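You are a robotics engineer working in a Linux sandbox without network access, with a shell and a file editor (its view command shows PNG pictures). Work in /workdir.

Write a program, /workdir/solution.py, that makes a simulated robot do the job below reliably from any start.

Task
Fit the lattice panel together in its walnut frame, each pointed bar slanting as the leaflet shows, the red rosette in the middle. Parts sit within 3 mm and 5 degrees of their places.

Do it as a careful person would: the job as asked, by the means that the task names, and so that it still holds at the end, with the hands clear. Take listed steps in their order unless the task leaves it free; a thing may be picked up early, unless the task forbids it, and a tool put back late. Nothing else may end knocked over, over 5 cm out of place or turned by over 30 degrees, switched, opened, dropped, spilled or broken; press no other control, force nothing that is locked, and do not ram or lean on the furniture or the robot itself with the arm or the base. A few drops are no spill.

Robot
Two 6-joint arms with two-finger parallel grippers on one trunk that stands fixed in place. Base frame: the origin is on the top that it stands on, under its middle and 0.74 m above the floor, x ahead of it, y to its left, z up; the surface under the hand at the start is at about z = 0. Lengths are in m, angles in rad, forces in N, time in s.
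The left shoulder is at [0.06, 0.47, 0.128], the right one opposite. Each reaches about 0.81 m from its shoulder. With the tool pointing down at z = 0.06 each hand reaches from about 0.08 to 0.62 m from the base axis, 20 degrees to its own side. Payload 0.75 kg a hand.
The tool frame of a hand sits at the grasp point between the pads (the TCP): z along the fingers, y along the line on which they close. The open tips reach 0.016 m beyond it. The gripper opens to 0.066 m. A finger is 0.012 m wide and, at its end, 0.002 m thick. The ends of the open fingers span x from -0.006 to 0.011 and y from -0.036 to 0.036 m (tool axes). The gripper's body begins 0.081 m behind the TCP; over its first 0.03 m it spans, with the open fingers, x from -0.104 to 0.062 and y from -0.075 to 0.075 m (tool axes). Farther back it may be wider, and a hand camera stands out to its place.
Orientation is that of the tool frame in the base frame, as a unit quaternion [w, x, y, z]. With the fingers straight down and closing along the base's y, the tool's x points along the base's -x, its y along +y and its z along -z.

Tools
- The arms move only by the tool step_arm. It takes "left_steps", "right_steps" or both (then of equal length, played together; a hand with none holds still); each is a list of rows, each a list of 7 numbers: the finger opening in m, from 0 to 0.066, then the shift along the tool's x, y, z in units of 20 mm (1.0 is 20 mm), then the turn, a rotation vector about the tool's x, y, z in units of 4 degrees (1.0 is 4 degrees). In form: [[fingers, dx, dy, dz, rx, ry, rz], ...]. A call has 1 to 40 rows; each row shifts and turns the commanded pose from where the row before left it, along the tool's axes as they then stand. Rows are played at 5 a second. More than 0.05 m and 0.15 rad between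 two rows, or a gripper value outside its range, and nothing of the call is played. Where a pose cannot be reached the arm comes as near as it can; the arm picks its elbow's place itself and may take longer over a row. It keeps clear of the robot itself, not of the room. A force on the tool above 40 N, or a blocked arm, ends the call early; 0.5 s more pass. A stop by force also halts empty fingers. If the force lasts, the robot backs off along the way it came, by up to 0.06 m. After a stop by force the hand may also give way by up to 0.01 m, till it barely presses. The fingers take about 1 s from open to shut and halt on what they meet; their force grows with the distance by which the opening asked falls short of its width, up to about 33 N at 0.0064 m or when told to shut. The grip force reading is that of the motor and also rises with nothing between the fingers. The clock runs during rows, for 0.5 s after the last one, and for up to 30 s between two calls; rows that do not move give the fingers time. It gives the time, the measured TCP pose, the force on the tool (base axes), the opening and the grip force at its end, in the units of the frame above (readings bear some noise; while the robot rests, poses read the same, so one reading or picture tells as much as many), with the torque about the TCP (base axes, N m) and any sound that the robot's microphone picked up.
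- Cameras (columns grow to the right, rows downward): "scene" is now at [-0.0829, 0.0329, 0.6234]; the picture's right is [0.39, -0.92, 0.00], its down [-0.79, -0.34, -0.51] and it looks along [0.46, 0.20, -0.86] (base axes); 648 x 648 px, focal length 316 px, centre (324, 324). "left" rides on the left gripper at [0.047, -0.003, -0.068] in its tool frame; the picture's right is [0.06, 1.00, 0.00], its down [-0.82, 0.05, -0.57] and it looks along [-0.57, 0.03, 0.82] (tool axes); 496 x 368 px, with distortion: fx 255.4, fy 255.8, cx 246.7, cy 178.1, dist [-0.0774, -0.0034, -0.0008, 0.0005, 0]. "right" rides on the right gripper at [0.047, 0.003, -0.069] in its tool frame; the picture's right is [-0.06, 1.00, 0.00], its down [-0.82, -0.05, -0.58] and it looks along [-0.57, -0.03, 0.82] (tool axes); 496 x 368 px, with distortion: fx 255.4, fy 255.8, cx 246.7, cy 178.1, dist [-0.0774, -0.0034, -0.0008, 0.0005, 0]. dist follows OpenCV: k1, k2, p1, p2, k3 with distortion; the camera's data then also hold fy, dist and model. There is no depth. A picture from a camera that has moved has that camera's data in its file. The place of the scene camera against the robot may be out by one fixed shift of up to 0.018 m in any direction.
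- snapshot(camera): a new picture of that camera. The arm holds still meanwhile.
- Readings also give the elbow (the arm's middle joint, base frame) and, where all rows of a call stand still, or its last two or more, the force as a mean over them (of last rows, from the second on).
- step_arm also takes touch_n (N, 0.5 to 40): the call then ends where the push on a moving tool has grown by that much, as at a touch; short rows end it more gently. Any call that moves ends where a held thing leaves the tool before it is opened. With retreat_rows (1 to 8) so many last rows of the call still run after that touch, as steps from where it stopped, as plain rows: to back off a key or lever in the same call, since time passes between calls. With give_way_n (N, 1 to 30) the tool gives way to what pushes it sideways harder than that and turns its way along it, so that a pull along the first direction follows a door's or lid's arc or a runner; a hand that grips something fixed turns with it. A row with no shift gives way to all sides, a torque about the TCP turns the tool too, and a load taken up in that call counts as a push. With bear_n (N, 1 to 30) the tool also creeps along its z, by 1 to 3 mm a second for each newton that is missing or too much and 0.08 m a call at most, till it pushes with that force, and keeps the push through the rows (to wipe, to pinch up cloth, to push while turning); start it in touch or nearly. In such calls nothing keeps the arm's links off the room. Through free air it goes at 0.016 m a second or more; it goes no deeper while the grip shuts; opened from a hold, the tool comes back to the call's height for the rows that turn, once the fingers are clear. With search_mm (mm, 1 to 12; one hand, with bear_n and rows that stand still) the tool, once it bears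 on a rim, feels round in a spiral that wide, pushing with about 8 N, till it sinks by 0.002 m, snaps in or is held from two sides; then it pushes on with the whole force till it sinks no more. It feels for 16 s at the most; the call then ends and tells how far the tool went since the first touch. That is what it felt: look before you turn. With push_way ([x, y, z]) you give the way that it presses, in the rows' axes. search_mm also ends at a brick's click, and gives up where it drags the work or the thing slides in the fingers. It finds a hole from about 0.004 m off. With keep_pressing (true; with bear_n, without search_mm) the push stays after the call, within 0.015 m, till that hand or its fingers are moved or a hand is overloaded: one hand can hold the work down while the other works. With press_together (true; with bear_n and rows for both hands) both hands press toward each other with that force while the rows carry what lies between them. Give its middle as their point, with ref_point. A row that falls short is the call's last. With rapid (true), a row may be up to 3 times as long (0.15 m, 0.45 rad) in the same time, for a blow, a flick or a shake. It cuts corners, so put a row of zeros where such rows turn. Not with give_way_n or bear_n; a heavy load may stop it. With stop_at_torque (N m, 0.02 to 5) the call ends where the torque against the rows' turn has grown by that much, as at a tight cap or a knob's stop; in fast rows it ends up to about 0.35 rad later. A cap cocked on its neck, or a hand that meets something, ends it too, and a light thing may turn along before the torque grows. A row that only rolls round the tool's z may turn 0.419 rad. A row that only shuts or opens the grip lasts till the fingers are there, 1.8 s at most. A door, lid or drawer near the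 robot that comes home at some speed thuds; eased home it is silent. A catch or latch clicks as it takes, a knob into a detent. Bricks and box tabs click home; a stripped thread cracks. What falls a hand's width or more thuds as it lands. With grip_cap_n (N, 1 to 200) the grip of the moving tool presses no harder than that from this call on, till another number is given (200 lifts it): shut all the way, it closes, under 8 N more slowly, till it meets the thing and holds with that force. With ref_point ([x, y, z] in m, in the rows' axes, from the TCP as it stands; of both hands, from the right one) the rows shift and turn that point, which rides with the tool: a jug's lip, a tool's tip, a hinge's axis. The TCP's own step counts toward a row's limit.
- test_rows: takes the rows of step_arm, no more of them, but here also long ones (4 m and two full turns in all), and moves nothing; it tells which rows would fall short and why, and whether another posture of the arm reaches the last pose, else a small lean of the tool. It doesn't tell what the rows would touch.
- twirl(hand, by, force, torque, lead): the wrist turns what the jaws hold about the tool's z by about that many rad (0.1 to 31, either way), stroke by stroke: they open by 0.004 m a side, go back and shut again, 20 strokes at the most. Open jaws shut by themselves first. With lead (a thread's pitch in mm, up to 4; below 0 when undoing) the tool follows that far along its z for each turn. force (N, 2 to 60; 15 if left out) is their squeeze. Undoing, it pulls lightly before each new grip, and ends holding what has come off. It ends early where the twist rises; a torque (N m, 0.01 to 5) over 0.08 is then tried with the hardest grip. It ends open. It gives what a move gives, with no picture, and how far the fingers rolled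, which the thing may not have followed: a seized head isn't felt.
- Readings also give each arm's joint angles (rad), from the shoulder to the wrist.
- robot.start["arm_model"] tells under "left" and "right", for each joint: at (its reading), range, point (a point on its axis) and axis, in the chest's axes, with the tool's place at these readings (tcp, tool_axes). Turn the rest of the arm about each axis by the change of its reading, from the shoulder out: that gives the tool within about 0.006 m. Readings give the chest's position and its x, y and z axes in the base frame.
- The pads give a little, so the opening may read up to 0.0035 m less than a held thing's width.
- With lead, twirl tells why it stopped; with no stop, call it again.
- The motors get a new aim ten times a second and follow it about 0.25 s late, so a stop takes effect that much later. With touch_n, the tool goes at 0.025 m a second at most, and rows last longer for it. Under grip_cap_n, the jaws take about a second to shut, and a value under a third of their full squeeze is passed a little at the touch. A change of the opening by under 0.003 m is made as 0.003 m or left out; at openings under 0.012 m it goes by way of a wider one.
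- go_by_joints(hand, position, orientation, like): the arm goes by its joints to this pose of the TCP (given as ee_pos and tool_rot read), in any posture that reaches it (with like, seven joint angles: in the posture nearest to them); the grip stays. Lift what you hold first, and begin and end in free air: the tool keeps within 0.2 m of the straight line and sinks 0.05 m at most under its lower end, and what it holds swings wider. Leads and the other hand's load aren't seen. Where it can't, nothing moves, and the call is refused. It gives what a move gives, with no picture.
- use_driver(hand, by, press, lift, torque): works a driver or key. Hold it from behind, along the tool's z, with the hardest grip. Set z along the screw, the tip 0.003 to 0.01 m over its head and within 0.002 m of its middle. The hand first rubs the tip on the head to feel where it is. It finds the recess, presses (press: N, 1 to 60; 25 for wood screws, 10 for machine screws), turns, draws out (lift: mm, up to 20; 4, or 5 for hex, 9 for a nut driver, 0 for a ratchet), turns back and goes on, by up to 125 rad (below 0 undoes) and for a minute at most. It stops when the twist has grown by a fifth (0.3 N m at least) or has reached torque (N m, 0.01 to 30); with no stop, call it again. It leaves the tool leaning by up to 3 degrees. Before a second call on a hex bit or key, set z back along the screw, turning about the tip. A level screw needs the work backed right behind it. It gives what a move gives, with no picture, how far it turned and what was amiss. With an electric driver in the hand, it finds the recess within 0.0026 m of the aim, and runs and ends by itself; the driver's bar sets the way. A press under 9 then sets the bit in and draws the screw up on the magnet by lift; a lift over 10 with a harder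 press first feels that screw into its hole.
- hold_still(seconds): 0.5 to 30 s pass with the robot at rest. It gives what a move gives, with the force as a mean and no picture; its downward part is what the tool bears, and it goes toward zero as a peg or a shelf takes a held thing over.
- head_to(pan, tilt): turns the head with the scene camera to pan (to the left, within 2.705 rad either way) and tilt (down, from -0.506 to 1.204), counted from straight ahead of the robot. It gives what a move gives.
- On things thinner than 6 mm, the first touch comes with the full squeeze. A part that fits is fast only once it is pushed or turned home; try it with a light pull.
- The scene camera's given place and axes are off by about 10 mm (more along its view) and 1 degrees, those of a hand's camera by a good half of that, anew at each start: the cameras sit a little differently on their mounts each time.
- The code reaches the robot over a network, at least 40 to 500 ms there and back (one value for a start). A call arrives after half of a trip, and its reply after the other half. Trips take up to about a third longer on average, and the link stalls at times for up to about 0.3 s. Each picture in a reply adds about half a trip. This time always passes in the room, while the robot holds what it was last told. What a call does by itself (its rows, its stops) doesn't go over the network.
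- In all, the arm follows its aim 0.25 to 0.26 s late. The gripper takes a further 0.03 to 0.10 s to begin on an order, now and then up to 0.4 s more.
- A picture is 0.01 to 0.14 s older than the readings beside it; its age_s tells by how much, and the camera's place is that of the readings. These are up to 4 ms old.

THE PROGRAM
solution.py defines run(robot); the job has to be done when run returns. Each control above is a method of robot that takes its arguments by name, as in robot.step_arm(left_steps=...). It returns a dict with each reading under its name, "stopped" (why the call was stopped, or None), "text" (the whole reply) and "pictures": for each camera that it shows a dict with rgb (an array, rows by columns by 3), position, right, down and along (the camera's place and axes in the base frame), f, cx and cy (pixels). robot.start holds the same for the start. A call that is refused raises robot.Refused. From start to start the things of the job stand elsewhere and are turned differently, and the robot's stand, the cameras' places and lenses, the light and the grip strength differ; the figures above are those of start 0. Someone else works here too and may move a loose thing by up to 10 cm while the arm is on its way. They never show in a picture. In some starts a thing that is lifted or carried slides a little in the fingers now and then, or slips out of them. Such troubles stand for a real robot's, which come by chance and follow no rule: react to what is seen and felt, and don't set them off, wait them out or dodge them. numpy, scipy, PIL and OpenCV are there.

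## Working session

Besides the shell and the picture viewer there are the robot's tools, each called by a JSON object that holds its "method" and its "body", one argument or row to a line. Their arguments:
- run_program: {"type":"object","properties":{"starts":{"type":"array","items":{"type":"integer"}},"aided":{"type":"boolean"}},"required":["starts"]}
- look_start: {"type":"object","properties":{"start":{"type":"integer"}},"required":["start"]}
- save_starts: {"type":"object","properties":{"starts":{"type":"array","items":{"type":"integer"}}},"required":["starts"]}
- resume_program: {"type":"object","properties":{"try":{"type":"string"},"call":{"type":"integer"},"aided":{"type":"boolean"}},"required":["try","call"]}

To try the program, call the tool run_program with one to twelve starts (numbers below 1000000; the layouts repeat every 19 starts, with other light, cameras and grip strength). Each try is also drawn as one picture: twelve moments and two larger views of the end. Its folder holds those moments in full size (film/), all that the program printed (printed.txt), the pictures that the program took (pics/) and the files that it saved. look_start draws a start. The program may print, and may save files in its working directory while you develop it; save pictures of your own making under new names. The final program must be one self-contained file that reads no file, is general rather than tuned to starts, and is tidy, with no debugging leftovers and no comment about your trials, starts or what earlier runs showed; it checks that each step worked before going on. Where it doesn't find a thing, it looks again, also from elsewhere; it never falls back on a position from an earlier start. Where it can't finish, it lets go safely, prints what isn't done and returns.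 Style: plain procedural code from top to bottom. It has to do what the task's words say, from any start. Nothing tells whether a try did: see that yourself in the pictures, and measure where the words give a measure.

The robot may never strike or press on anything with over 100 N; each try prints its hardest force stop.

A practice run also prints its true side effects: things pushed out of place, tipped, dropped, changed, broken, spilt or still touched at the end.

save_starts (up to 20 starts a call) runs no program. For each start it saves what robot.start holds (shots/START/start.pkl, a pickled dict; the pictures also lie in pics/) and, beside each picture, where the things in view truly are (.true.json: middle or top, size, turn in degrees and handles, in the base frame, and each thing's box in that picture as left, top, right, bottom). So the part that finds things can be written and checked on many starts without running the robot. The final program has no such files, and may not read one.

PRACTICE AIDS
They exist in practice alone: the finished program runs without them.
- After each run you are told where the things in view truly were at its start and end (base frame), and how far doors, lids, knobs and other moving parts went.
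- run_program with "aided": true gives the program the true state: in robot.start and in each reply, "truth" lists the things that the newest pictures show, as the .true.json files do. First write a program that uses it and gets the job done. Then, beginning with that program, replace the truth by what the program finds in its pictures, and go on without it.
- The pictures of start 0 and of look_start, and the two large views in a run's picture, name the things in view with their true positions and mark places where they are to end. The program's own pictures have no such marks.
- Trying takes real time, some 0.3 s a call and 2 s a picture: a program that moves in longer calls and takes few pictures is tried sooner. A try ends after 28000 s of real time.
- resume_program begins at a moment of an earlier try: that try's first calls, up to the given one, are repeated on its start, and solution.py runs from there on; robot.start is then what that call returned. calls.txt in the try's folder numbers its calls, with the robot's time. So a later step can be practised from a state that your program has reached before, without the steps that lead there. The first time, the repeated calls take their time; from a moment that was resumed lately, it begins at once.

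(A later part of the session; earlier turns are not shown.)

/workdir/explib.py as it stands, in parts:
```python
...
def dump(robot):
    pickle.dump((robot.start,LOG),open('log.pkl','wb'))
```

View /workdir/v/a.png

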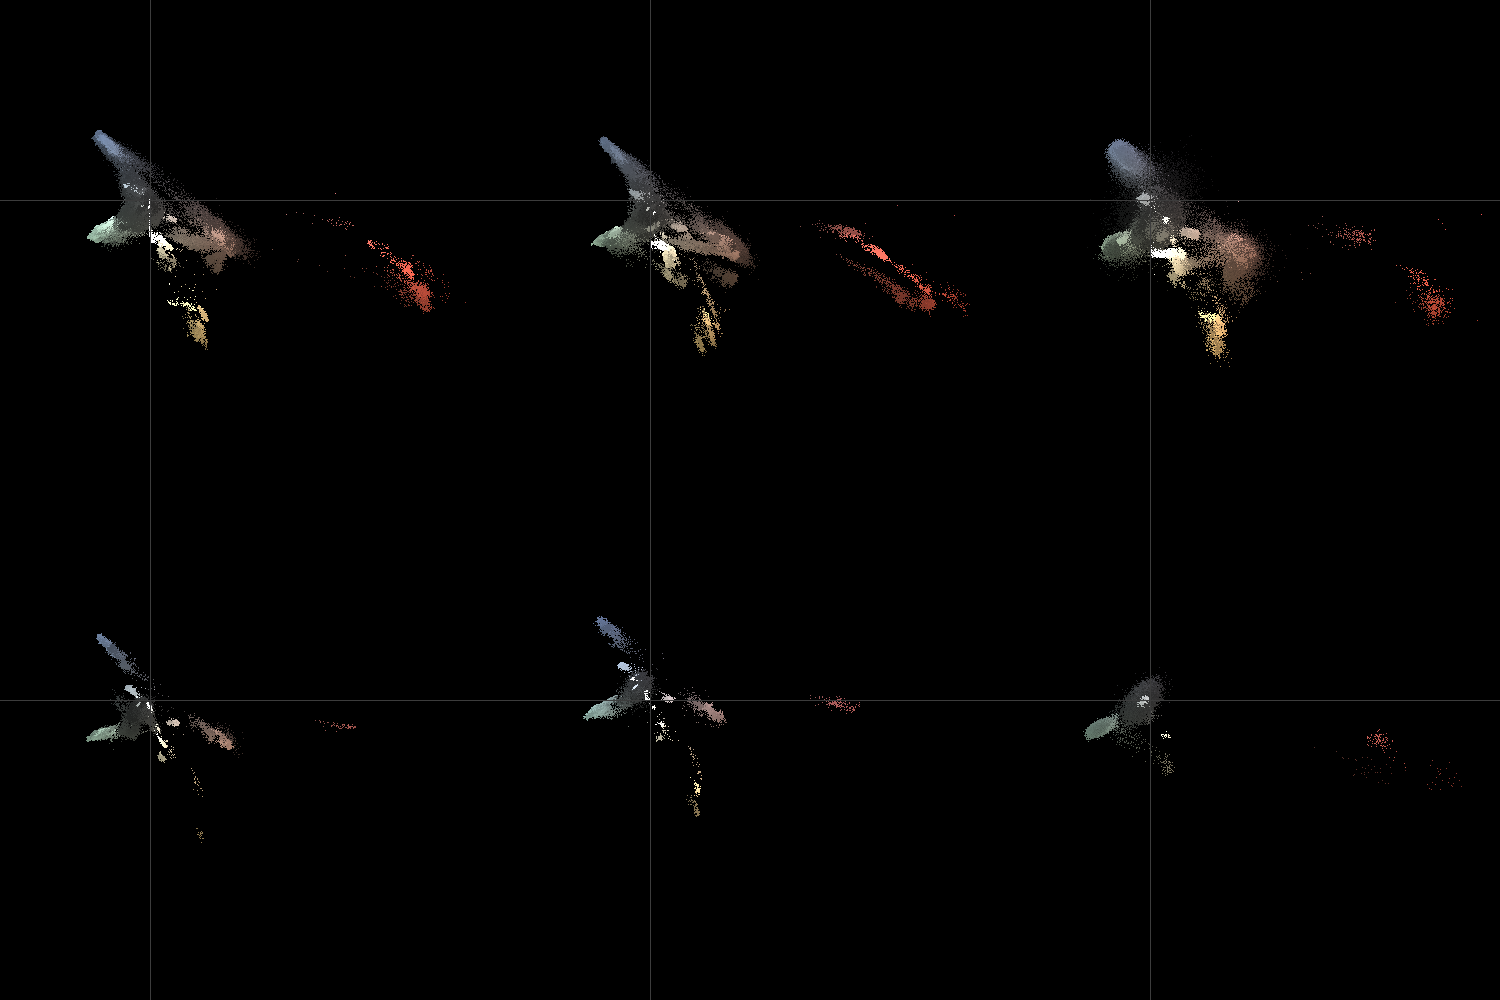

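```bash
cd /workdir; mkdir -p src; cat > src/vis0.py <<'E'
import cv2
import numpy as np
from scipy.spatial.transform import Rotation

MAT, FELT, WALNUT, MAPLE, OAK, RED, BLACK, WHITE = range(8)
# per material: mean and spread of ln(R/G), ln(B/G) and ln(brightness / the mat's brightness)
COLOURS = np.array([
    [-0.14, -0.125, -0.15, 0.045, 0.045, 0.40],
    [-0.13, 0.19, -0.55, 0.06, 0.08, 0.35],
    [0.25, -0.15, -0.55, 0.075, 0.07, 0.55],
    [0.04, -0.17, 0.30, 0.05, 0.065, 0.30],
    [0.18, -0.46, -0.05, 0.07, 0.11, 0.42],
    [0.85, -0.25, -0.45, 0.28, 0.16, 0.50],
    [-0.02, -0.02, -1.30, 0.05, 0.06, 0.45],
    [-0.02, 0.00, 0.25, 0.04, 0.045, 0.35]])


def turn(v):
    return Rotation.from_rotvec(v).as_matrix()


def turn_of(R):
    return Rotation.from_matrix(R).as_rotvec()


def placed(p, R=None):
    T = np.eye(4)
    T[:3, 3] = p
    if R is not None:
        T[:3, :3] = R
    return T


def flat(x, y, z, yaw):
    return placed([x, y, z], turn([0, 0, yaw]))


def inv(T):
    return placed(-T[:3, :3].T @ T[:3, 3], T[:3, :3].T)


def apply(T, P):
    return np.asarray(P, float) @ T[:3, :3].T + T[:3, 3]


def twist(d):
    return placed(d[:3], turn(d[3:]))


def twist_of(T):
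    return np.r_[T[:3, 3], turn_of(T[:3, :3])]


def prism(outline, z0, z1, material):
    """A convex upright prism as planes (normal, offset); the outline runs anticlockwise."""
    a = np.array(outline, float)
    d = np.roll(a, -1, 0) - a
    n = np.c_[d[:, 1], -d[:, 0]] / np.linalg.norm(d, axis=1)[:, None]
    planes = np.c_[n, np.zeros(len(a)), (n * a).sum(1)]
    return np.vstack([planes, [0, 0, 1, z1], [0, 0, -1, -z0]]), material


def box(x0, x1, y0, y1, z0, z1, material):
    return prism([(x0, y0), (x1, y0), (x1, y1), (x0, y1)], z0, z1, material)


def rim(outline, z, closed=True):
    pts = [(x, y, z) for x, y in outline]
    return list(zip(pts, pts[1:] + pts[:1] if closed else pts[1:]))


def posts(outline, z0, z1):
    return [((x, y, z0), (x, y, z1)) for x, y in outline]


def shape(solids, edges, spacing=0.002):
    """A model to track: its solids and points spread along its edges."""
    points, tangents, ids = [], [], []
    for k, (a, b) in enumerate(edges):
        a, b = np.array(a, float), np.array(b, float)
        length = np.linalg.norm(b - a)
        n = max(2, round(length / spacing)) if length > 0.003 else 1
        points.append(a + (b - a) * ((np.arange(n) + 0.5) / n)[:, None])
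        tangents.append(np.tile((b - a) / n, (n, 1)))
        ids += [k] * n
    return dict(solids=solids, points=np.vstack(points), tangents=np.vstack(tangents), ids=np.array(ids), edges=edges)


def frame_shape(OUT=0.108, IN=0.092, POCKET=0.0975, SLOT=0.005, PITCH=0.032, TOP=0.022, FLOOR=0.004):
    solids, edges = [box(-IN, IN, -IN, IN, 0, FLOOR, FELT)], []
    line = [(IN, -IN)]
    for c in (-PITCH, PITCH):
        line += [(IN, c - SLOT), (POCKET, c - SLOT), (POCKET, c + SLOT), (IN, c + SLOT)]
    line.append((IN, IN))
    for k in range(4):
        Q = turn([0, 0, k * np.pi / 2])
        side = [box(POCKET, OUT, -OUT, OUT, 0, TOP, WALNUT), box(IN, POCKET, -IN, IN, 0, FLOOR, FELT)]
        for a, b in ((-POCKET, -PITCH - SLOT), (-PITCH + SLOT, PITCH - SLOT), (PITCH + SLOT, POCKET)):
            side.append(box(IN, POCKET, a, b, 0, TOP, WALNUT))
        solids += [(np.c_[p[:, :3] @ Q.T, p[:, 3]], m) for p, m in side]
        outer = [(OUT, -OUT), (OUT, OUT)]
        lines = rim(line, TOP, False) + rim(line, FLOOR, False) + posts(line[1:-1], FLOOR, TOP)
        lines += rim(outer, TOP, False) + posts(outer[:1], 0, TOP)
        edges += [(Q @ a, Q @ b) for a, b in lines]
    return shape(solids, edges)


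def strip_shape(notch_up, L=0.0965, W=0.004, H=0.009, PITCH=0.032, NOTCH=0.005):
    s = 1 if notch_up else -1
    solids = [box(-L, L, -W, W, *sorted((0, -s * H)), MAPLE)]
    profile = [(-L, -s * H), (-L, s * H)]
    for a, b in ((-L, -PITCH - NOTCH), (-PITCH + NOTCH, PITCH - NOTCH), (PITCH + NOTCH, L)):
        solids.append(box(a, b, -W, W, *sorted((0, s * H)), MAPLE))
    for c in (-PITCH, PITCH):
        profile += [(c - NOTCH, s * H), (c - NOTCH, 0), (c + NOTCH, 0), (c + NOTCH, s * H)]
    profile += [(L, s * H), (L, -s * H)]
    edges = [((x, -W, z), (x, W, z)) for x, z in profile if abs(x) == L]
    for y in (-W, W):
        pts = [(x, y, z) for x, z in profile]
        edges += list(zip(pts, pts[1:] + pts[:1]))
    return shape(solids, edges)


def bar_shape(L=0.039, W=0.004, H=0.009, TIP=0.004):
    outline = [(-L, 0), (TIP - L, -W), (L - TIP, -W), (L, 0), (L - TIP, W), (TIP - L, W)]
    return shape([prism(outline, -H, H, OAK)], rim(outline, H) + rim(outline, -H) + posts(outline, -H, H), 0.0015)


def rosette_shape(R=0.0275, H=0.013):
    ring = [(R * np.cos(a), R * np.sin(a)) for a in np.arange(48) * np.pi / 24]
    return shape([prism(ring, -H, H, RED)], rim(ring, H) + rim(ring, -H))


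def colour_features(rgb):
    ln = np.log(rgb + 8)
    return np.stack([ln[..., 0] - ln[..., 1], ln[..., 2] - ln[..., 1], np.log(rgb.mean(-1) + 8)], -1)


def mat_colour(features):
    """The colour features of the green mat in a picture, or None if it shows too little of it."""
    F = features[::2, ::2].reshape(-1, 3)
    F = F[(F[:, 0] < -0.03) & (F[:, 1] < 0.0) & (F[:, 0] + F[:, 1] < -0.14) & (F[:, 2] > 4.0)]
    if len(F) < 1500:
        return None
    return np.r_[np.median(F[:, :2], 0), np.percentile(F[:, 2], 70)]


def make_view(pic, mat=None):
    """A picture freed of distortion, with the likelihood of each material at each pixel."""
    rgb = pic['rgb'].astype(np.float32)
    f, cx, cy = pic['f'], pic['cx'] - 0.5, pic['cy'] - 0.5
    valid = np.ones(rgb.shape[:2], np.uint8)
    if 'dist' in pic:
        K = np.array([[f, 0, cx], [0, pic['fy'], cy], [0, 0, 1]])
        cx, cy, size = cx + 35, cy + 25, (rgb.shape[1] + 70, rgb.shape[0] + 50)
        maps = cv2.initUndistortRectifyMap(K, np.array(pic['dist'], float), None,
                                           np.array([[f, 0, cx], [0, f, cy], [0, 0, 1]]), size, cv2.CV_32FC1)
        rgb = np.clip(cv2.remap(rgb, *maps, cv2.INTER_CUBIC), 0, 255)
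        valid = cv2.erode(cv2.remap(valid, *maps, cv2.INTER_NEAREST), np.ones((5, 5), np.uint8))
    features = colour_features(cv2.GaussianBlur(rgb, (0, 0), 0.9))
    seen = mat_colour(features)
    mat = seen if seen is not None else mat if mat is not None else np.r_[COLOURS[MAT, :2], 5.0]
    F = (features - (mat - [*COLOURS[MAT, :2], 0])).astype(np.float32)
    grain = (2.0 / np.exp(features[..., 2]))[..., None] ** 2 * np.float32([1, 1, 0])
    score = []
    for c in COLOURS.astype(np.float32):
        var = c[3:] ** 2 + grain
        score.append(-3.5 * np.log1p(((F - c[:3]) ** 2 / var).sum(-1) / 4) - 0.5 * np.log(var[..., 0] * var[..., 1] * var[..., 2]))
    score = np.exp(np.stack(score, -1))
    likely = score / score.sum(-1, keepdims=True) * valid[..., None]
    axes = Rotation.from_matrix(np.array([pic['right'], pic['down'], pic['along']]).T).as_matrix()
    return dict(rgb=rgb, likely=likely.astype(np.float32), valid=valid, f=f, c=np.array([cx, cy]), mat=mat,
                T=placed(pic['position'], axes))


def pixels(view, P):
    X = apply(inv(view['T']), P)
    return X[..., :2] / np.maximum(X[..., 2:], 1e-3) * view['f'] + view['c']


def rays(view, uv):
    d = np.concatenate([(uv - view['c']) / view['f'], np.ones(uv.shape[:-1] + (1,))], -1) @ view['T'][:3, :3].T
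    return d / np.linalg.norm(d, axis=-1, keepdims=True)


def on_plane(view, uv, z):
    d = rays(view, np.asarray(uv, float))
    return view['T'][:3, 3] + d * ((z - view['T'][2, 3]) / np.minimum(d[..., 2], -1e-3))[..., None]


def sample(image, uv):
    uv = uv.astype(np.float32)
    flat_uv = uv.reshape(-1, uv.shape[-2], 2)
    parts = [cv2.remap(np.ascontiguousarray(image[..., k:k + 4]), flat_uv, None, cv2.INTER_LINEAR) for k in range(0, image.shape[2], 4)]
    return np.concatenate([p.reshape(uv.shape[:-1] + (-1,)) for p in parts], -1)


def cast(bodies, origin, dirs):
    """Distance, material and surface normal of what each ray meets first; the mat if nothing else."""
    dist = np.full(len(dirs), 9.0)
    material = np.full(len(dirs), MAT)
    normal = np.tile([0, 0, 1.0], (len(dirs), 1))
    for body in bodies:
        R = body['T'][:3, :3]
        o, d = (origin - body['T'][:3, 3]) @ R, dirs @ R
        radius = np.linalg.norm(body['shape']['points'], axis=1).max() + 0.003
        near = np.flatnonzero(o @ o - (d @ o) ** 2 < radius ** 2)
        d = d[near].T
        for planes, m in body['shape']['solids']:
            slope = planes[:, :3] @ d
            t = (planes[:, 3] - planes[:, :3] @ o)[:, None] / np.where(slope == 0, 1e-12, slope)
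            entering = np.where(slope < 0, t, -9)
            t0 = entering.max(0, initial=-9)
            hit = (t0 > 0) & (t0 < np.where(slope < 0, 9, t).min(0, initial=9)) & (t0 < dist[near] - 1e-6)
            k = near[hit]
            dist[k], material[k] = t0[hit], m
            normal[k] = planes[entering[:, hit].argmax(0), :3] @ R.T
    return dist, material, normal


def visible_edges(view, bodies):
    """The models' edge points that the view should show, with the materials on their two sides."""
    tracked = [k for k, b in enumerate(bodies) if b.get('sigma') is not None]
    owner = np.concatenate([np.full(len(bodies[k]['shape']['points']), k) for k in tracked])
    local = np.vstack([bodies[k]['shape']['points'] for k in tracked])
    ids = np.concatenate([bodies[k]['shape']['ids'] for k in tracked])
    P = np.vstack([apply(bodies[k]['T'], bodies[k]['shape']['points']) for k in tracked])
    step = np.vstack([bodies[k]['shape']['tangents'] @ bodies[k]['T'][:3, :3].T for k in tracked])
    uv = pixels(view, P)
    along = pixels(view, P + step) - uv
    span = np.linalg.norm(along, axis=1)
    h, w = view['valid'].shape
    origin = view['T'][:3, 3]
    ok = (uv > 3).all(1) & (uv < [w - 4, h - 4]).all(1) & ((P - origin) @ view['T'][:3, 2] > 0.02) & (span > 0.3)
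    k = np.flatnonzero(ok)
    k = k[cast(bodies, origin, rays(view, uv[k]))[0] > np.linalg.norm(P[k] - origin, axis=1) - 4e-4]
    n = np.c_[-along[k, 1], along[k, 0]] / span[k, None]
    probes = uv[k, None] + n[:, None] * np.array([-3, -0.4, 0.4, 3])[:, None]
    _, material, normal = cast(bodies, origin, rays(view, probes).reshape(-1, 3))
    material, up = material.reshape(-1, 4), normal[:, 2].reshape(-1, 4) > 0.7
    plain = (material[:, 0] == material[:, 1]) & (material[:, 2] == material[:, 3])
    sharp = (up[:, 0] == up[:, 1]) & (up[:, 2] == up[:, 3])
    good = plain & ((material[:, 1] != material[:, 2]) | (sharp & (up[:, 1] != up[:, 2])))
    weight = np.minimum(span[k] / 4, 1) * np.where(sharp, 1, 0.15)
    k = k[good]
    return dict(owner=owner[k], local=local[k], uv=uv[k], n=n[good], a=material[good, 1], b=material[good, 2],
                rising=np.where(up[good, 2], 1, -1), weight=weight[good], ids=ids[k], index=k)


def find_edges(view, e, reach):
    """For each expected edge point, the offset in pixels to the real edge and whether there is one."""
    s = np.arange(-reach - 4, reach + 4.1, 0.5)
    uv = e['uv'][:, None] + e['n'][:, None] * s[:, None]
    side = np.c_[e['n'][:, 1], -e['n'][:, 0]][:, None]
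    rgb = (sample(view['rgb'], uv - side) + sample(view['rgb'], uv) + sample(view['rgb'], uv + side)) / 3
    likely = sample(view['likely'], uv)
    rows = np.arange(len(uv))
    pa, pb = likely[rows, :, e['a']], likely[rows, :, e['b']]
    match = np.sqrt((pa[:, :-16] + pa[:, 3:-13]) * (pb[:, 16:] + pb[:, 13:-3])) / 2
    change = (rgb[:, 10:-6] - rgb[:, 6:-10]) / np.sqrt(rgb[:, 8:-8].mean(-1, keepdims=True) + 20)
    same = e['a'] == e['b']
    strength = np.where(same[:, None], change.sum(-1) * e['rising'][:, None] / 1.7, np.linalg.norm(change, axis=-1))
    score = match * np.minimum(strength, 1 + 0.2 * strength) * (1 - 0.35 * (s[8:-8] / reach) ** 2)
    best = score.argmax(1)
    found = (match[rows, best] > 0.4) & (strength[rows, best] > np.where(same, 1.2, 0.9)) & (best > 0) & (best < score.shape[1] - 1)
    window = rgb[rows[:, None], best[:, None] + np.arange(2, 15)]
    towards = window[:, -3:].mean(1) - window[:, :3].mean(1)
    slope = np.maximum((np.diff(window, axis=1) * towards[:, None]).sum(-1), 0) ** 2 + 1e-9
    offset = s[8:-8][best] + (slope * np.arange(-2.75, 2.8, 0.5)).sum(1) / slope.sum(1)
    return offset, found


def fit(view, bodies, camera_sigma, reaches=(12, 6, 3, 2)):
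    """Moves the camera and the bodies, each within its sigma, until the models' edges lie on the picture's."""
    sigma = np.concatenate([camera_sigma] + [np.zeros(6) if b.get('sigma') is None else b['sigma'] for b in bodies])
    x = np.zeros(len(sigma))
    free = sigma > 0
    for reach in reaches:
        e = visible_edges(view, bodies)
        if len(e['uv']) == 0:
            break
        offset, found = find_edges(view, e, reach)
        target = e['uv'] + e['n'] * offset[:, None]
        carried = np.array([b.get('held', False) for b in bodies])[e['owner']]
        noise = 0.35 + 0.1 * reach
        for tolerance in (reach, reach * 0.6, reach * 0.35, reach * 0.25):
            Ts = (inv(view['T']) @ np.array([b['T'] for b in bodies]))[e['owner']]
            X = np.einsum('nij,nj->ni', Ts[:, :3, :3], e['local']) + Ts[:, :3, 3]
            error = ((target - X[:, :2] / X[:, 2:] * view['f'] - view['c']) * e['n']).sum(1)
            g = view['f'] / X[:, 2:] * np.c_[e['n'], -(e['n'] * X[:, :2]).sum(1) / X[:, 2]]
            gb = np.einsum('ni,nij->nj', g, Ts[:, :3, :3])
            J = np.zeros((len(X), len(sigma)))
            J[:, :6] = -np.c_[g, np.cross(X, g)] * ~carried[:, None]
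            J[np.arange(len(X))[:, None], 6 + 6 * e['owner'][:, None] + np.arange(6)] = np.c_[gb, np.cross(e['local'], gb)]
            J = J[:, free] * sigma[free]
            weight = found * e['weight'] / (1 + (error / tolerance) ** 2) ** 2 / noise ** 2
            H = J.T @ (J * weight[:, None]) + np.eye(free.sum())
            d = np.zeros(len(sigma))
            d[free] = np.linalg.solve(H, J.T @ (weight * error) - x[free] / sigma[free]) * sigma[free]
            x += d
            moved = view['T'] @ twist(d[:6]) @ inv(view['T'])
            view['T'] = moved @ view['T']
            for k, b in enumerate(bodies):
                b['T'] = (moved @ b['T'] if b.get('held') else b['T']) @ twist(d[6 + 6 * k:12 + 6 * k])
        e.update(error=error, found=found, good=found & (np.abs(error) < 1.0))
    cov = np.zeros((len(sigma), len(sigma)))
    cov[np.ix_(free, free)] = np.linalg.inv(H) * np.outer(sigma[free], sigma[free])
    e['cov'] = cov
    return e
E
cat > dbg.py <<'E'
import cv2,numpy as np
PAL=np.array([[40,140,60],[40,60,200],[130,70,40],[255,240,180],[240,160,20],[255,0,0],[0,0,0],[255,255,255]],np.float32)
def draw(view,e=None,s=2,cls=False):
    im=(view['likely']@PAL if cls else view['rgb']).astype(np.uint8)
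    im=cv2.resize(im,None,fx=s,fy=s,interpolation=cv2.INTER_CUBIC)
    if e is not None and len(e['uv']):
        for uv,f,g in zip(e['uv'],e['found'],e['good']):
            cv2.circle(im,tuple(int(round(v)) for v in (uv+0.5)*s-0.5),1,(0,255,0) if g else (255,0,0) if f else (255,0,255),-1)
    return im
def sheet(ims,cols,path='v/a.png'):
    h=max(i.shape[0] for i in ims);w=max(i.shape[1] for i in ims)
    W=np.zeros((h*((len(ims)+cols-1)//cols),w*cols,3),np.uint8)
    for k,i in enumerate(ims):W[k//cols*h:k//cols*h+i.shape[0],k%cols*w:k%cols*w+i.shape[1]]=i
    cv2.imwrite(path,W[...,::-1])
E
cat > t1.py <<'E'
import sys,pickle,time;sys.path.insert(0,'src')
from vis0 import *
from dbg import *
np.set_printoptions(precision=2,suppress=True,linewidth=170)
F=frame_shape()
ims=[];OUT={}
for s in [0,11,12]:
    st,L=pickle.load(open(f'runs/005_start{s}/log.pkl','rb'))
    t=[t for t in st['truth'] if 'frame' in t['name']][0]
    S=[l for l in L if l['kind']=='snap']
    OUT[s]=[]
    for i,l in enumerate(S[1:37]):
        t0=time.time()
        v=make_view(l['pic']);T0=v['T'].copy()
        t1=time.time()
        b=dict(shape=F,T=flat(*t['centre'][:2],0,np.radians(t['yaw'])),sigma=np.zeros(6))
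        e=fit(v,[b],np.r_[[0.015]*3,[0.07]*3],(40,25,12,6,3,2,2))
        dR=np.degrees(turn_of(v['T'][:3,:3]@T0[:3,:3].T))
        print(s,i,l['q'],'dp',(v['T'][:3,3]-T0[:3,3])*1e3,'dR',dR,e['good'].sum(),e['found'].sum(),len(e['good']),'rms %.2f'%np.std(e['error'][e['good']]),'t %.2f %.2f'%(t1-t0,time.time()-t1))
        OUT[s].append((v['T'],T0,b['T'],l))
        if i in (0,1,3,16):ims.append(draw(v,e,1));
        if i in (1,):ims.append(draw(v,None,1,True))
pickle.dump(OUT,open('fits.pkl','wb'))
sheet(ims,3)
E
python3 t1.py
```

```text
0 0 [ 0.99 -0.07  1.98 -0.01  1.23  0.99] dp [-5.28 -1.25 -2.51] dR [-1.63  0.19 -0.25] 705 905 1170 rms 0.33 t 0.11 0.13
0 1 [ 0.92  0.08  2.05 -0.01  1.    0.92] dp [-5.22 -2.3  -2.32] dR [-1.3  -0.07  0.02] 453 506 1154 rms 0.44 t 0.08 0.13
0 2 [ 0.77 -0.17  2.1  -0.01  1.22 -0.03] dp [-3.35 -1.13 -3.36] dR [-1.12 -0.58 -0.17] 503 700 1012 rms 0.27 t 0.07 0.12
0 3 [ 0.76  0.01  2.13 -0.01  0.99 -0.04] dp [-1.65 -0.32 -2.5 ] dR [-1.27 -0.19  0.  ] 461 533 1099 rms 0.38 t 0.07 0.13
0 4 [ 0.55 -0.05  1.99 -0.01  1.23 -1.02] dp [-2.32 -0.33 -3.62] dR [-1.1  -1.59 -0.06] 686 903 1170 rms 0.33 t 0.07 0.13
0 5 [ 0.61  0.09  2.04 -0.01  1.01 -0.95] dp [-2.38 -0.03 -3.38] dR [-1.15 -1.55  0.01] 342 499 1130 rms 0.31 t 0.06 0.12
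0 6 [ 0.52  0.18  1.67 -0.01  1.29 -1.87] dp [-1.93 -1.69 -1.68] dR [-1.45 -2.01 -0.18] 502 691 1003 rms 0.30 t 0.07 0.12
0 7 [ 0.59  0.25  1.81 -0.01  1.08 -1.81] dp [-1.41 -2.45 -1.41] dR [-1.2  -1.77 -0.05] 423 522 1104 rms 0.37 t 0.07 0.12
0 8 [ 0.61  0.38  1.38 -0.01  1.39 -2.52] dp [-1.1  -2.59 -1.62] dR [-2.07 -1.53 -0.21] 727 924 1173 rms 0.39 t 0.07 0.13
0 9 [ 0.65  0.38  1.62 -0.01  1.15 -2.49] dp [-1.92 -1.35 -0.68] dR [-2.34 -1.6   0.12] 364 435 1134 rms 0.48 t 0.06 0.13
0 10 [ 0.76  0.46  1.29 -0.01  1.41 -3.05] dp [-3.93 -3.18  0.66] dR [-2.67 -1.29 -0.37] 553 718 1112 rms 0.35 t 0.07 0.12
0 11 [ 0.76  0.44  1.57 -0.01  1.15 -3.06] dp [-4.16 -4.15  0.49] dR [-2.18 -1.51 -0.08] 339 505 1088 rms 0.33 t 0.07 0.12
0 12 [ 0.53  0.17  1.72 -0.01  1.26 -1.8 ] dp [-1.93 -1.39 -1.62] dR [-1.47 -2.07 -0.19] 493 657 1002 rms 0.34 t 0.06 0.12
0 13 [ 0.8  -0.18  2.13 -0.01  1.2   0.08] dp [-3.16 -1.56 -2.99] dR [-1.1  -0.41 -0.14] 497 650 970 rms 0.25 t 0.07 0.12
0 14 [ 1.02  0.18  1.7  -0.01  1.27  1.9 ] dp [-5.67 -1.88 -0.15] dR [-2.34  0.32 -0.2 ] 531 698 1018 rms 0.25 t 0.07 0.12
0 15 [ 0.93  0.38  1.41 -0.01  1.36  2.56] dp [-4.89 -3.82 -0.74] dR [-2.45 -0.17 -0.24] 742 941 1183 rms 0.35 t 0.06 0.13
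0 16 [ 0.89  0.04  2.14 -0.01  0.97  0.98] dp [-4.93 -3.8  -3.15] dR [-0.48 -0.15  0.13] 306 387 1063 rms 0.44 t 0.07 0.12
0 17 [ 0.89  0.04  2.15 -0.01  0.96  0.97] dp [-5.03 -3.74 -3.17] dR [-0.49 -0.13  0.17] 288 370 1052 rms 0.43 t 0.07 0.12
0 18 [ 0.89  0.04  2.15 -0.01  0.97  0.97] dp [-5.   -3.62 -3.12] dR [-0.48 -0.08  0.16] 283 366 1046 rms 0.41 t 0.06 0.12
0 19 [ 0.89  0.04  2.15 -0.01  0.96  0.97] dp [-5.05 -3.97 -3.34] dR [-0.44 -0.12  0.21] 278 368 1045 rms 0.38 t 0.07 0.12
0 20 [0.89 0.04 2.16 0.   0.97 0.97] dp [-4.71 -4.06 -3.15] dR [-0.46 -0.07  0.19] 273 360 1041 rms 0.44 t 0.06 0.12
0 21 [0.89 0.05 2.16 0.01 0.98 0.98] dp [-4.93 -3.9  -3.03] dR [-0.4  -0.09  0.25] 258 335 1023 rms 0.43 t 0.07 0.12
0 22 [0.89 0.05 2.16 0.01 0.97 0.98] dp [-5.03 -1.63 -0.64] dR [-1.86  0.23  0.01] 280 319 1030 rms 0.29 t 0.07 0.11
0 23 [0.89 0.05 2.17 0.02 0.98 0.98] dp [-4.93 -1.57 -0.54] dR [-1.92  0.3  -0.  ] 274 311 1021 rms 0.27 t 0.07 0.12
0 24 [0.89 0.05 2.17 0.01 0.98 0.98] dp [-5.   -1.68 -0.49] dR [-1.86  0.31  0.02] 269 307 1007 rms 0.27 t 0.07 0.11
0 25 [0.89 0.05 2.17 0.01 0.98 0.98] dp [-4.86 -1.58 -1.17] dR [-1.83  0.21  0.03] 273 307 1003 rms 0.31 t 0.06 0.12
0 26 [0.89 0.05 2.17 0.01 0.98 0.98] dp [-5.02 -1.72 -0.38] dR [-1.91  0.29 -0.02] 270 309 1011 rms 0.28 t 0.07 0.12
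0 27 [0.89 0.05 2.17 0.   0.97 0.98] dp [-4.76 -1.81 -0.33] dR [-1.84  0.35  0.  ] 273 311 1017 rms 0.25 t 0.07 0.11
0 28 [ 0.89  0.05  2.16 -0.01  0.97  0.98] dp [-4.78 -1.64 -0.06] dR [-1.91  0.36 -0.03] 275 314 1024 rms 0.26 t 0.07 0.12
0 29 [ 0.89  0.05  2.16 -0.01  0.96  0.98] dp [-4.79 -3.94 -3.21] dR [-0.44 -0.1   0.21] 270 339 1022 rms 0.42 t 0.07 0.11
0 30 [ 0.89  0.04  2.16 -0.01  0.96  0.97] dp [-4.99 -3.71 -3.22] dR [-0.46 -0.14  0.18] 283 365 1035 rms 0.42 t 0.07 0.11
0 31 [ 0.89  0.04  2.16 -0.02  0.96  0.97] dp [-5.   -3.68 -3.41] dR [-0.38 -0.09  0.19] 282 370 1043 rms 0.42 t 0.06 0.11
0 32 [ 0.89  0.04  2.16 -0.02  0.96  0.97] dp [-5.09 -3.55 -3.14] dR [-0.46 -0.15  0.16] 290 378 1051 rms 0.37 t 0.07 0.11
0 33 [ 0.88  0.03  2.15 -0.03  0.95  0.97] dp [-4.8  -3.78 -2.81] dR [-0.48 -0.14  0.12] 308 398 1061 rms 0.40 t 0.07 0.12
0 34 [ 0.88  0.02  2.15 -0.03  0.95  0.97] dp [-4.9  -2.36 -2.05] dR [-1.3  -0.06  0.02] 344 431 1076 rms 0.46 t 0.06 0.12
0 35 [ 0.88  0.02  2.15 -0.03  0.95  0.96] dp [-5.03 -2.23 -1.93] dR [-1.29 -0.02 -0.01] 332 443 1085 rms 0.40 t 0.07 0.11
11 0 [1.08 0.05 1.83 0.   1.26 1.07] dp [-2.46  0.54  0.65] dR [-1.76  0.79  3.53] 714 936 1175 rms 0.31 t 0.08 0.13
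11 1 [ 1.02  0.19  1.89 -0.    1.05  1.03] dp [-1.65  1.84  0.88] dR [-1.99  0.51  4.01] 396 466 1175 rms 0.45 t 0.08 0.13
11 2 [ 0.9  -0.07  1.98 -0.    1.23  0.1 ] dp [-2.84  0.36 -0.37] dR [-2.52  0.73  3.68] 579 734 1074 rms 0.28 t 0.07 0.12
11 3 [0.89 0.11 2.   0.   1.02 0.09] dp [-2.91  0.12 -0.07] dR [-2.14  0.28  4.12] 421 547 1110 rms 0.41 t 0.07 0.13
11 4 [ 0.69  0.03  1.9   0.    1.24 -0.88] dp [-3.    2.67 -3.15] dR [-3.43  0.58  3.72] 712 931 1170 rms 0.37 t 0.07 0.13
11 5 [ 0.74  0.17  1.92  0.    1.04 -0.83] dp [-2.33  3.7  -2.55] dR [-3.35  0.76  4.05] 371 494 1139 rms 0.34 t 0.07 0.13
11 6 [ 0.64  0.25  1.56  0.01  1.33 -1.76] dp [-2.3   3.11 -0.81] dR [-3.24  0.84  3.39] 596 744 1065 rms 0.32 t 0.06 0.11
11 7 [ 0.7   0.33  1.68  0.01  1.12 -1.71] dp [-1.12  3.   -0.62] dR [-2.62  1.41  3.82] 352 505 1079 rms 0.48 t 0.06 0.12
11 8 [ 0.71  0.48  1.22  0.    1.45 -2.42] dp [ 1.07  3.92 -1.51] dR [-2.89  1.9   3.08] 712 911 1175 rms 0.34 t 0.07 0.13
11 9 [ 0.76  0.48  1.47  0.    1.2  -2.39] dp [ 0.04  5.59 -1.3 ] dR [-3.03  1.78  3.83] 316 384 1114 rms 0.38 t 0.07 0.12
11 10 [ 0.85  0.59  1.02  0.    1.53 -3.04] dp [0.81 3.36 1.66] dR [-2.25  1.91  2.9 ] 549 689 1092 rms 0.29 t 0.06 0.11
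11 11 [ 0.85  0.55  1.36  0.    1.25 -3.04] dp [1.51 5.11 0.95] dR [-2.32  2.    3.76] 392 459 1077 rms 0.44 t 0.06 0.12
11 12 [ 0.64  0.28  1.55  0.    1.32 -1.77] dp [-1.94  2.96 -0.46] dR [-3.11  0.88  3.46] 580 725 1063 rms 0.33 t 0.06 0.12
11 13 [ 0.89 -0.07  1.98  0.    1.23  0.08] dp [-2.41  0.54 -0.38] dR [-2.55  0.69  3.68] 577 732 1072 rms 0.25 t 0.07 0.12
11 14 [ 1.09  0.3   1.5  -0.    1.35  1.89] dp [0.46 1.38 2.48] dR [-1.31  1.55  3.3 ] 560 715 1076 rms 0.26 t 0.06 0.11
11 15 [ 1.    0.51  1.16 -0.    1.47  2.56] dp [1.11 1.71 1.23] dR [-1.34  1.9   3.03] 654 871 1173 rms 0.30 t 0.07 0.12
11 16 [ 0.97  0.14  1.99 -0.    1.01  0.97] dp [-2.17 -1.96 -0.26] dR [-0.65  0.24  4.24] 271 374 1073 rms 0.38 t 0.06 0.11
11 17 [0.97 0.14 1.99 0.   1.02 0.97] dp [-1.95 -2.06 -0.22] dR [-0.67  0.22  4.26] 269 362 1061 rms 0.40 t 0.06 0.11
11 18 [0.97 0.14 2.   0.   1.02 0.97] dp [-2.34 -1.78 -0.5 ] dR [-0.67  0.19  4.29] 258 346 1044 rms 0.41 t 0.06 0.11
11 19 [0.97 0.14 2.   0.   1.03 0.98] dp [-2.07 -1.84 -0.4 ] dR [-0.67  0.19  4.29] 251 339 1034 rms 0.39 t 0.06 0.12
11 20 [0.97 0.14 2.   0.01 1.02 0.98] dp [-2.18 -1.9  -0.49] dR [-0.63  0.15  4.32] 249 336 1027 rms 0.41 t 0.06 0.11
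11 21 [0.97 0.14 2.   0.01 1.03 0.98] dp [-1.85 -1.95 -0.45] dR [-0.64  0.19  4.32] 248 325 1024 rms 0.39 t 0.06 0.11
11 22 [0.97 0.15 2.01 0.02 1.03 0.99] dp [-1.79 -1.88 -0.29] dR [-0.63  0.23  4.35] 232 310 1006 rms 0.39 t 0.06 0.11
11 23 [0.97 0.15 2.01 0.02 1.03 0.99] dp [-1.92 -1.62 -0.33] dR [-0.62  0.22  4.33] 219 292 1003 rms 0.38 t 0.07 0.12
11 24 [0.97 0.15 2.01 0.02 1.04 0.99] dp [-2.02 -1.56 -0.42] dR [-0.66  0.2   4.34] 225 295 1003 rms 0.40 t 0.06 0.11
11 25 [0.97 0.15 2.01 0.02 1.03 0.98] dp [-1.98 -1.59 -0.27] dR [-0.63  0.22  4.34] 210 287 999 rms 0.36 t 0.06 0.12
11 26 [0.97 0.15 2.01 0.01 1.03 0.98] dp [-2.02 -1.62 -0.3 ] dR [-0.69  0.25  4.35] 221 300 1005 rms 0.36 t 0.06 0.12
11 27 [0.97 0.15 2.01 0.01 1.02 0.98] dp [-1.77 -1.73 -0.08] dR [-0.71  0.23  4.34] 228 313 1008 rms 0.36 t 0.07 0.12
11 28 [0.97 0.15 2.01 0.01 1.03 0.97] dp [-2.02 -1.83 -0.07] dR [-0.67  0.19  4.33] 242 321 1021 rms 0.39 t 0.06 0.12
11 29 [0.97 0.14 2.01 0.01 1.02 0.97] dp [-2.02 -1.84 -0.33] dR [-0.66  0.18  4.33] 248 330 1031 rms 0.39 t 0.07 0.12
11 30 [ 0.97  0.14  2.01 -0.    1.02  0.97] dp [-2.16 -1.91 -0.27] dR [-0.69  0.21  4.29] 250 338 1028 rms 0.38 t 0.07 0.13
11 31 [ 0.96  0.14  2.   -0.01  1.02  0.96] dp [-2.25 -2.29 -0.34] dR [-0.64  0.22  4.27] 254 354 1046 rms 0.38 t 0.07 0.12
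11 32 [ 0.96  0.13  2.   -0.01  1.02  0.96] dp [-2.19 -1.88 -0.13] dR [-0.73  0.25  4.23] 261 372 1070 rms 0.35 t 0.07 0.12
11 33 [ 0.96  0.12  1.99 -0.01  1.02  0.96] dp [-2.06 -0.91  0.78] dR [-1.41  0.45  4.13] 279 386 1086 rms 0.37 t 0.07 0.12
11 34 [ 0.96  0.12  1.99 -0.01  1.01  0.96] dp [-1.96 -0.82  0.92] dR [-1.44  0.44  4.15] 283 397 1086 rms 0.37 t 0.07 0.12
11 35 [ 0.96  0.12  1.99 -0.01  1.01  0.95] dp [-1.41 -0.53  0.93] dR [-1.56  0.52  4.22] 290 350 1016 rms 0.36 t 0.06 0.12
12 0 [ 1.08  0.05  1.83 -0.    1.26  1.08] dp [ 8.08 -2.74 -5.21] dR [ 0.19 -0.2   6.15] 668 891 1180 rms 0.37 t 0.08 0.12
12 1 [1.01 0.19 1.89 0.   1.05 1.01] dp [ 8.41 -2.08 -5.09] dR [-0.16 -0.21  6.34] 324 376 1102 rms 0.43 t 0.07 0.13
12 2 [ 0.9  -0.07  1.98 -0.    1.23  0.1 ] dp [ 3.95 -8.72 -4.42] dR [0.29 0.08 6.33] 571 738 1079 rms 0.31 t 0.06 0.12
12 3 [ 0.89  0.1   2.   -0.    1.02  0.1 ] dp [ 5.52 -8.84 -1.8 ] dR [0.32 0.77 6.32] 377 465 1118 rms 0.39 t 0.07 0.12
12 4 [ 0.69  0.03  1.89 -0.    1.24 -0.88] dp [-3.03 -7.21 -5.29] dR [0.04 0.19 6.35] 703 926 1175 rms 0.40 t 0.07 0.13
12 5 [ 0.74  0.17  1.93 -0.    1.04 -0.83] dp [-3.97 -7.66 -4.99] dR [-0.04 -0.04  6.33] 341 398 1107 rms 0.28 t 0.07 0.13
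12 6 [ 0.64  0.26  1.56  0.    1.33 -1.76] dp [-8.46 -2.95 -4.08] dR [0.32 0.03 6.3 ] 573 726 1082 rms 0.34 t 0.07 0.12
12 7 [ 0.7   0.33  1.68  0.    1.12 -1.7 ] dp [-8.57 -4.49 -2.47] dR [0.82 0.07 6.25] 390 452 1117 rms 0.48 t 0.07 0.12
12 8 [ 0.71  0.48  1.22  0.    1.45 -2.42] dp [-7.29  3.15 -5.17] dR [0.4  0.27 6.21] 699 921 1178 rms 0.39 t 0.07 0.13
12 9 [ 0.75  0.48  1.46  0.    1.21 -2.39] dp [-7.51  5.09 -5.21] dR [-0.04  0.3   6.32] 254 310 1098 rms 0.29 t 0.06 0.13
12 10 [ 0.84  0.6   1.01  0.    1.53 -3.05] dp [-3.57  8.79 -5.18] dR [0.31 0.04 6.26] 552 720 1105 rms 0.36 t 0.07 0.12
12 11 [ 0.85  0.56  1.34 -0.    1.26 -3.05] dp [-2.45 10.09 -4.3 ] dR [-0.08  0.25  6.22] 294 393 1057 rms 0.49 t 0.07 0.13
12 12 [ 0.64  0.28  1.54  0.    1.33 -1.78] dp [-8.65 -2.83 -3.94] dR [0.32 0.06 6.28] 564 725 1079 rms 0.31 t 0.07 0.12
12 13 [ 0.89 -0.07  1.98  0.    1.23  0.08] dp [ 4.02 -8.58 -4.13] dR [0.33 0.12 6.22] 574 744 1084 rms 0.30 t 0.06 0.13
12 14 [ 1.09  0.3   1.5  -0.    1.35  1.89] dp [ 9.03  4.44 -4.74] dR [0.14 0.02 6.26] 582 741 1173 rms 0.31 t 0.07 0.13
12 15 [ 1.    0.52  1.14 -0.    1.49  2.56] dp [ 4.31  8.46 -5.97] dR [0.6  0.23 6.08] 612 826 1179 rms 0.36 t 0.07 0.13
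12 16 [ 0.97  0.14  1.99 -0.01  1.02  0.98] dp [ 8.88 -6.   -6.12] dR [ 1.3  -0.21  6.61] 243 297 972 rms 0.47 t 0.07 0.12
12 17 [ 0.97  0.14  1.99 -0.    1.02  0.97] dp [ 8.53 -5.43 -6.43] dR [ 1.21 -0.33  6.51] 215 257 923 rms 0.43 t 0.07 0.12
12 18 [ 0.97  0.14  2.   -0.    1.02  0.97] dp [ 8.69 -5.33 -6.35] dR [ 1.18 -0.36  6.53] 195 240 895 rms 0.39 t 0.07 0.11
12 19 [0.97 0.14 2.   0.   1.02 0.98] dp [ 8.74 -3.68 -5.26] dR [ 0.38 -0.12  6.37] 206 239 906 rms 0.30 t 0.07 0.11
12 20 [0.97 0.14 2.   0.01 1.03 0.98] dp [ 8.62 -3.64 -5.29] dR [ 0.39 -0.16  6.38] 201 242 894 rms 0.27 t 0.07 0.11
12 21 [0.97 0.14 2.   0.01 1.03 0.98] dp [ 8.9  -3.79 -4.29] dR [0.34 0.09 6.31] 198 250 907 rms 0.34 t 0.07 0.12
12 22 [0.97 0.14 2.01 0.02 1.03 0.98] dp [ 9.21 -4.69 -2.54] dR [0.05 0.36 6.25] 244 301 950 rms 0.29 t 0.07 0.12
12 23 [0.97 0.15 2.01 0.02 1.04 0.98] dp [ 8.78 -3.88 -3.24] dR [0.2  0.31 6.26] 249 301 937 rms 0.32 t 0.06 0.12
12 24 [0.97 0.15 2.01 0.01 1.04 0.98] dp [ 8.77 -4.33 -2.69] dR [0.35 0.4  6.26] 249 299 916 rms 0.30 t 0.07 0.11
12 25 [0.97 0.15 2.01 0.01 1.03 0.98] dp [ 8.8  -3.92 -3.2 ] dR [0.1  0.24 6.22] 248 296 918 rms 0.34 t 0.07 0.11
12 26 [0.97 0.15 2.01 0.01 1.03 0.98] dp [ 8.85 -4.11 -3.11] dR [0.16 0.28 6.24] 248 295 926 rms 0.31 t 0.07 0.11
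12 27 [0.97 0.15 2.01 0.01 1.03 0.98] dp [ 8.51 -4.16 -2.7 ] dR [0.03 0.52 6.27] 255 294 935 rms 0.32 t 0.07 0.12
12 28 [0.97 0.15 2.01 0.01 1.03 0.98] dp [ 9.21 -5.2  -2.48] dR [0.3  0.47 6.31] 219 259 920 rms 0.30 t 0.07 0.11
12 29 [0.97 0.14 2.   0.   1.03 0.98] dp [ 8.52 -3.84 -5.85] dR [ 0.61 -0.17  6.35] 205 242 874 rms 0.31 t 0.06 0.12
12 30 [ 0.97  0.14  2.   -0.    1.02  0.97] dp [ 8.45 -3.8  -5.66] dR [ 0.51 -0.15  6.3 ] 204 239 888 rms 0.31 t 0.07 0.11
12 31 [ 0.97  0.13  2.   -0.01  1.02  0.97] dp [ 8.69 -5.15 -6.51] dR [ 1.26 -0.32  6.49] 201 248 890 rms 0.40 t 0.06 0.11
12 32 [ 0.97  0.13  2.   -0.01  1.02  0.97] dp [ 8.33 -5.64 -6.28] dR [ 1.25 -0.3   6.47] 231 290 963 rms 0.43 t 0.06 0.11
12 33 [ 0.97  0.12  2.   -0.01  1.01  0.96] dp [ 8.89 -6.94 -5.65] dR [ 1.5  -0.01  6.58] 228 294 974 rms 0.43 t 0.07 0.11
12 34 [ 0.96  0.12  1.99 -0.01  1.01  0.96] dp [ 8.61 -6.05 -5.87] dR [ 1.24 -0.15  6.52] 245 294 971 rms 0.45 t 0.07 0.11
12 35 [ 0.96  0.11  1.99 -0.02  1.    0.96] dp [ 8.65 -5.89 -6.05] dR [ 1.06 -0.14  6.47] 258 306 985 rms 0.41 t 0.06 0.11
```

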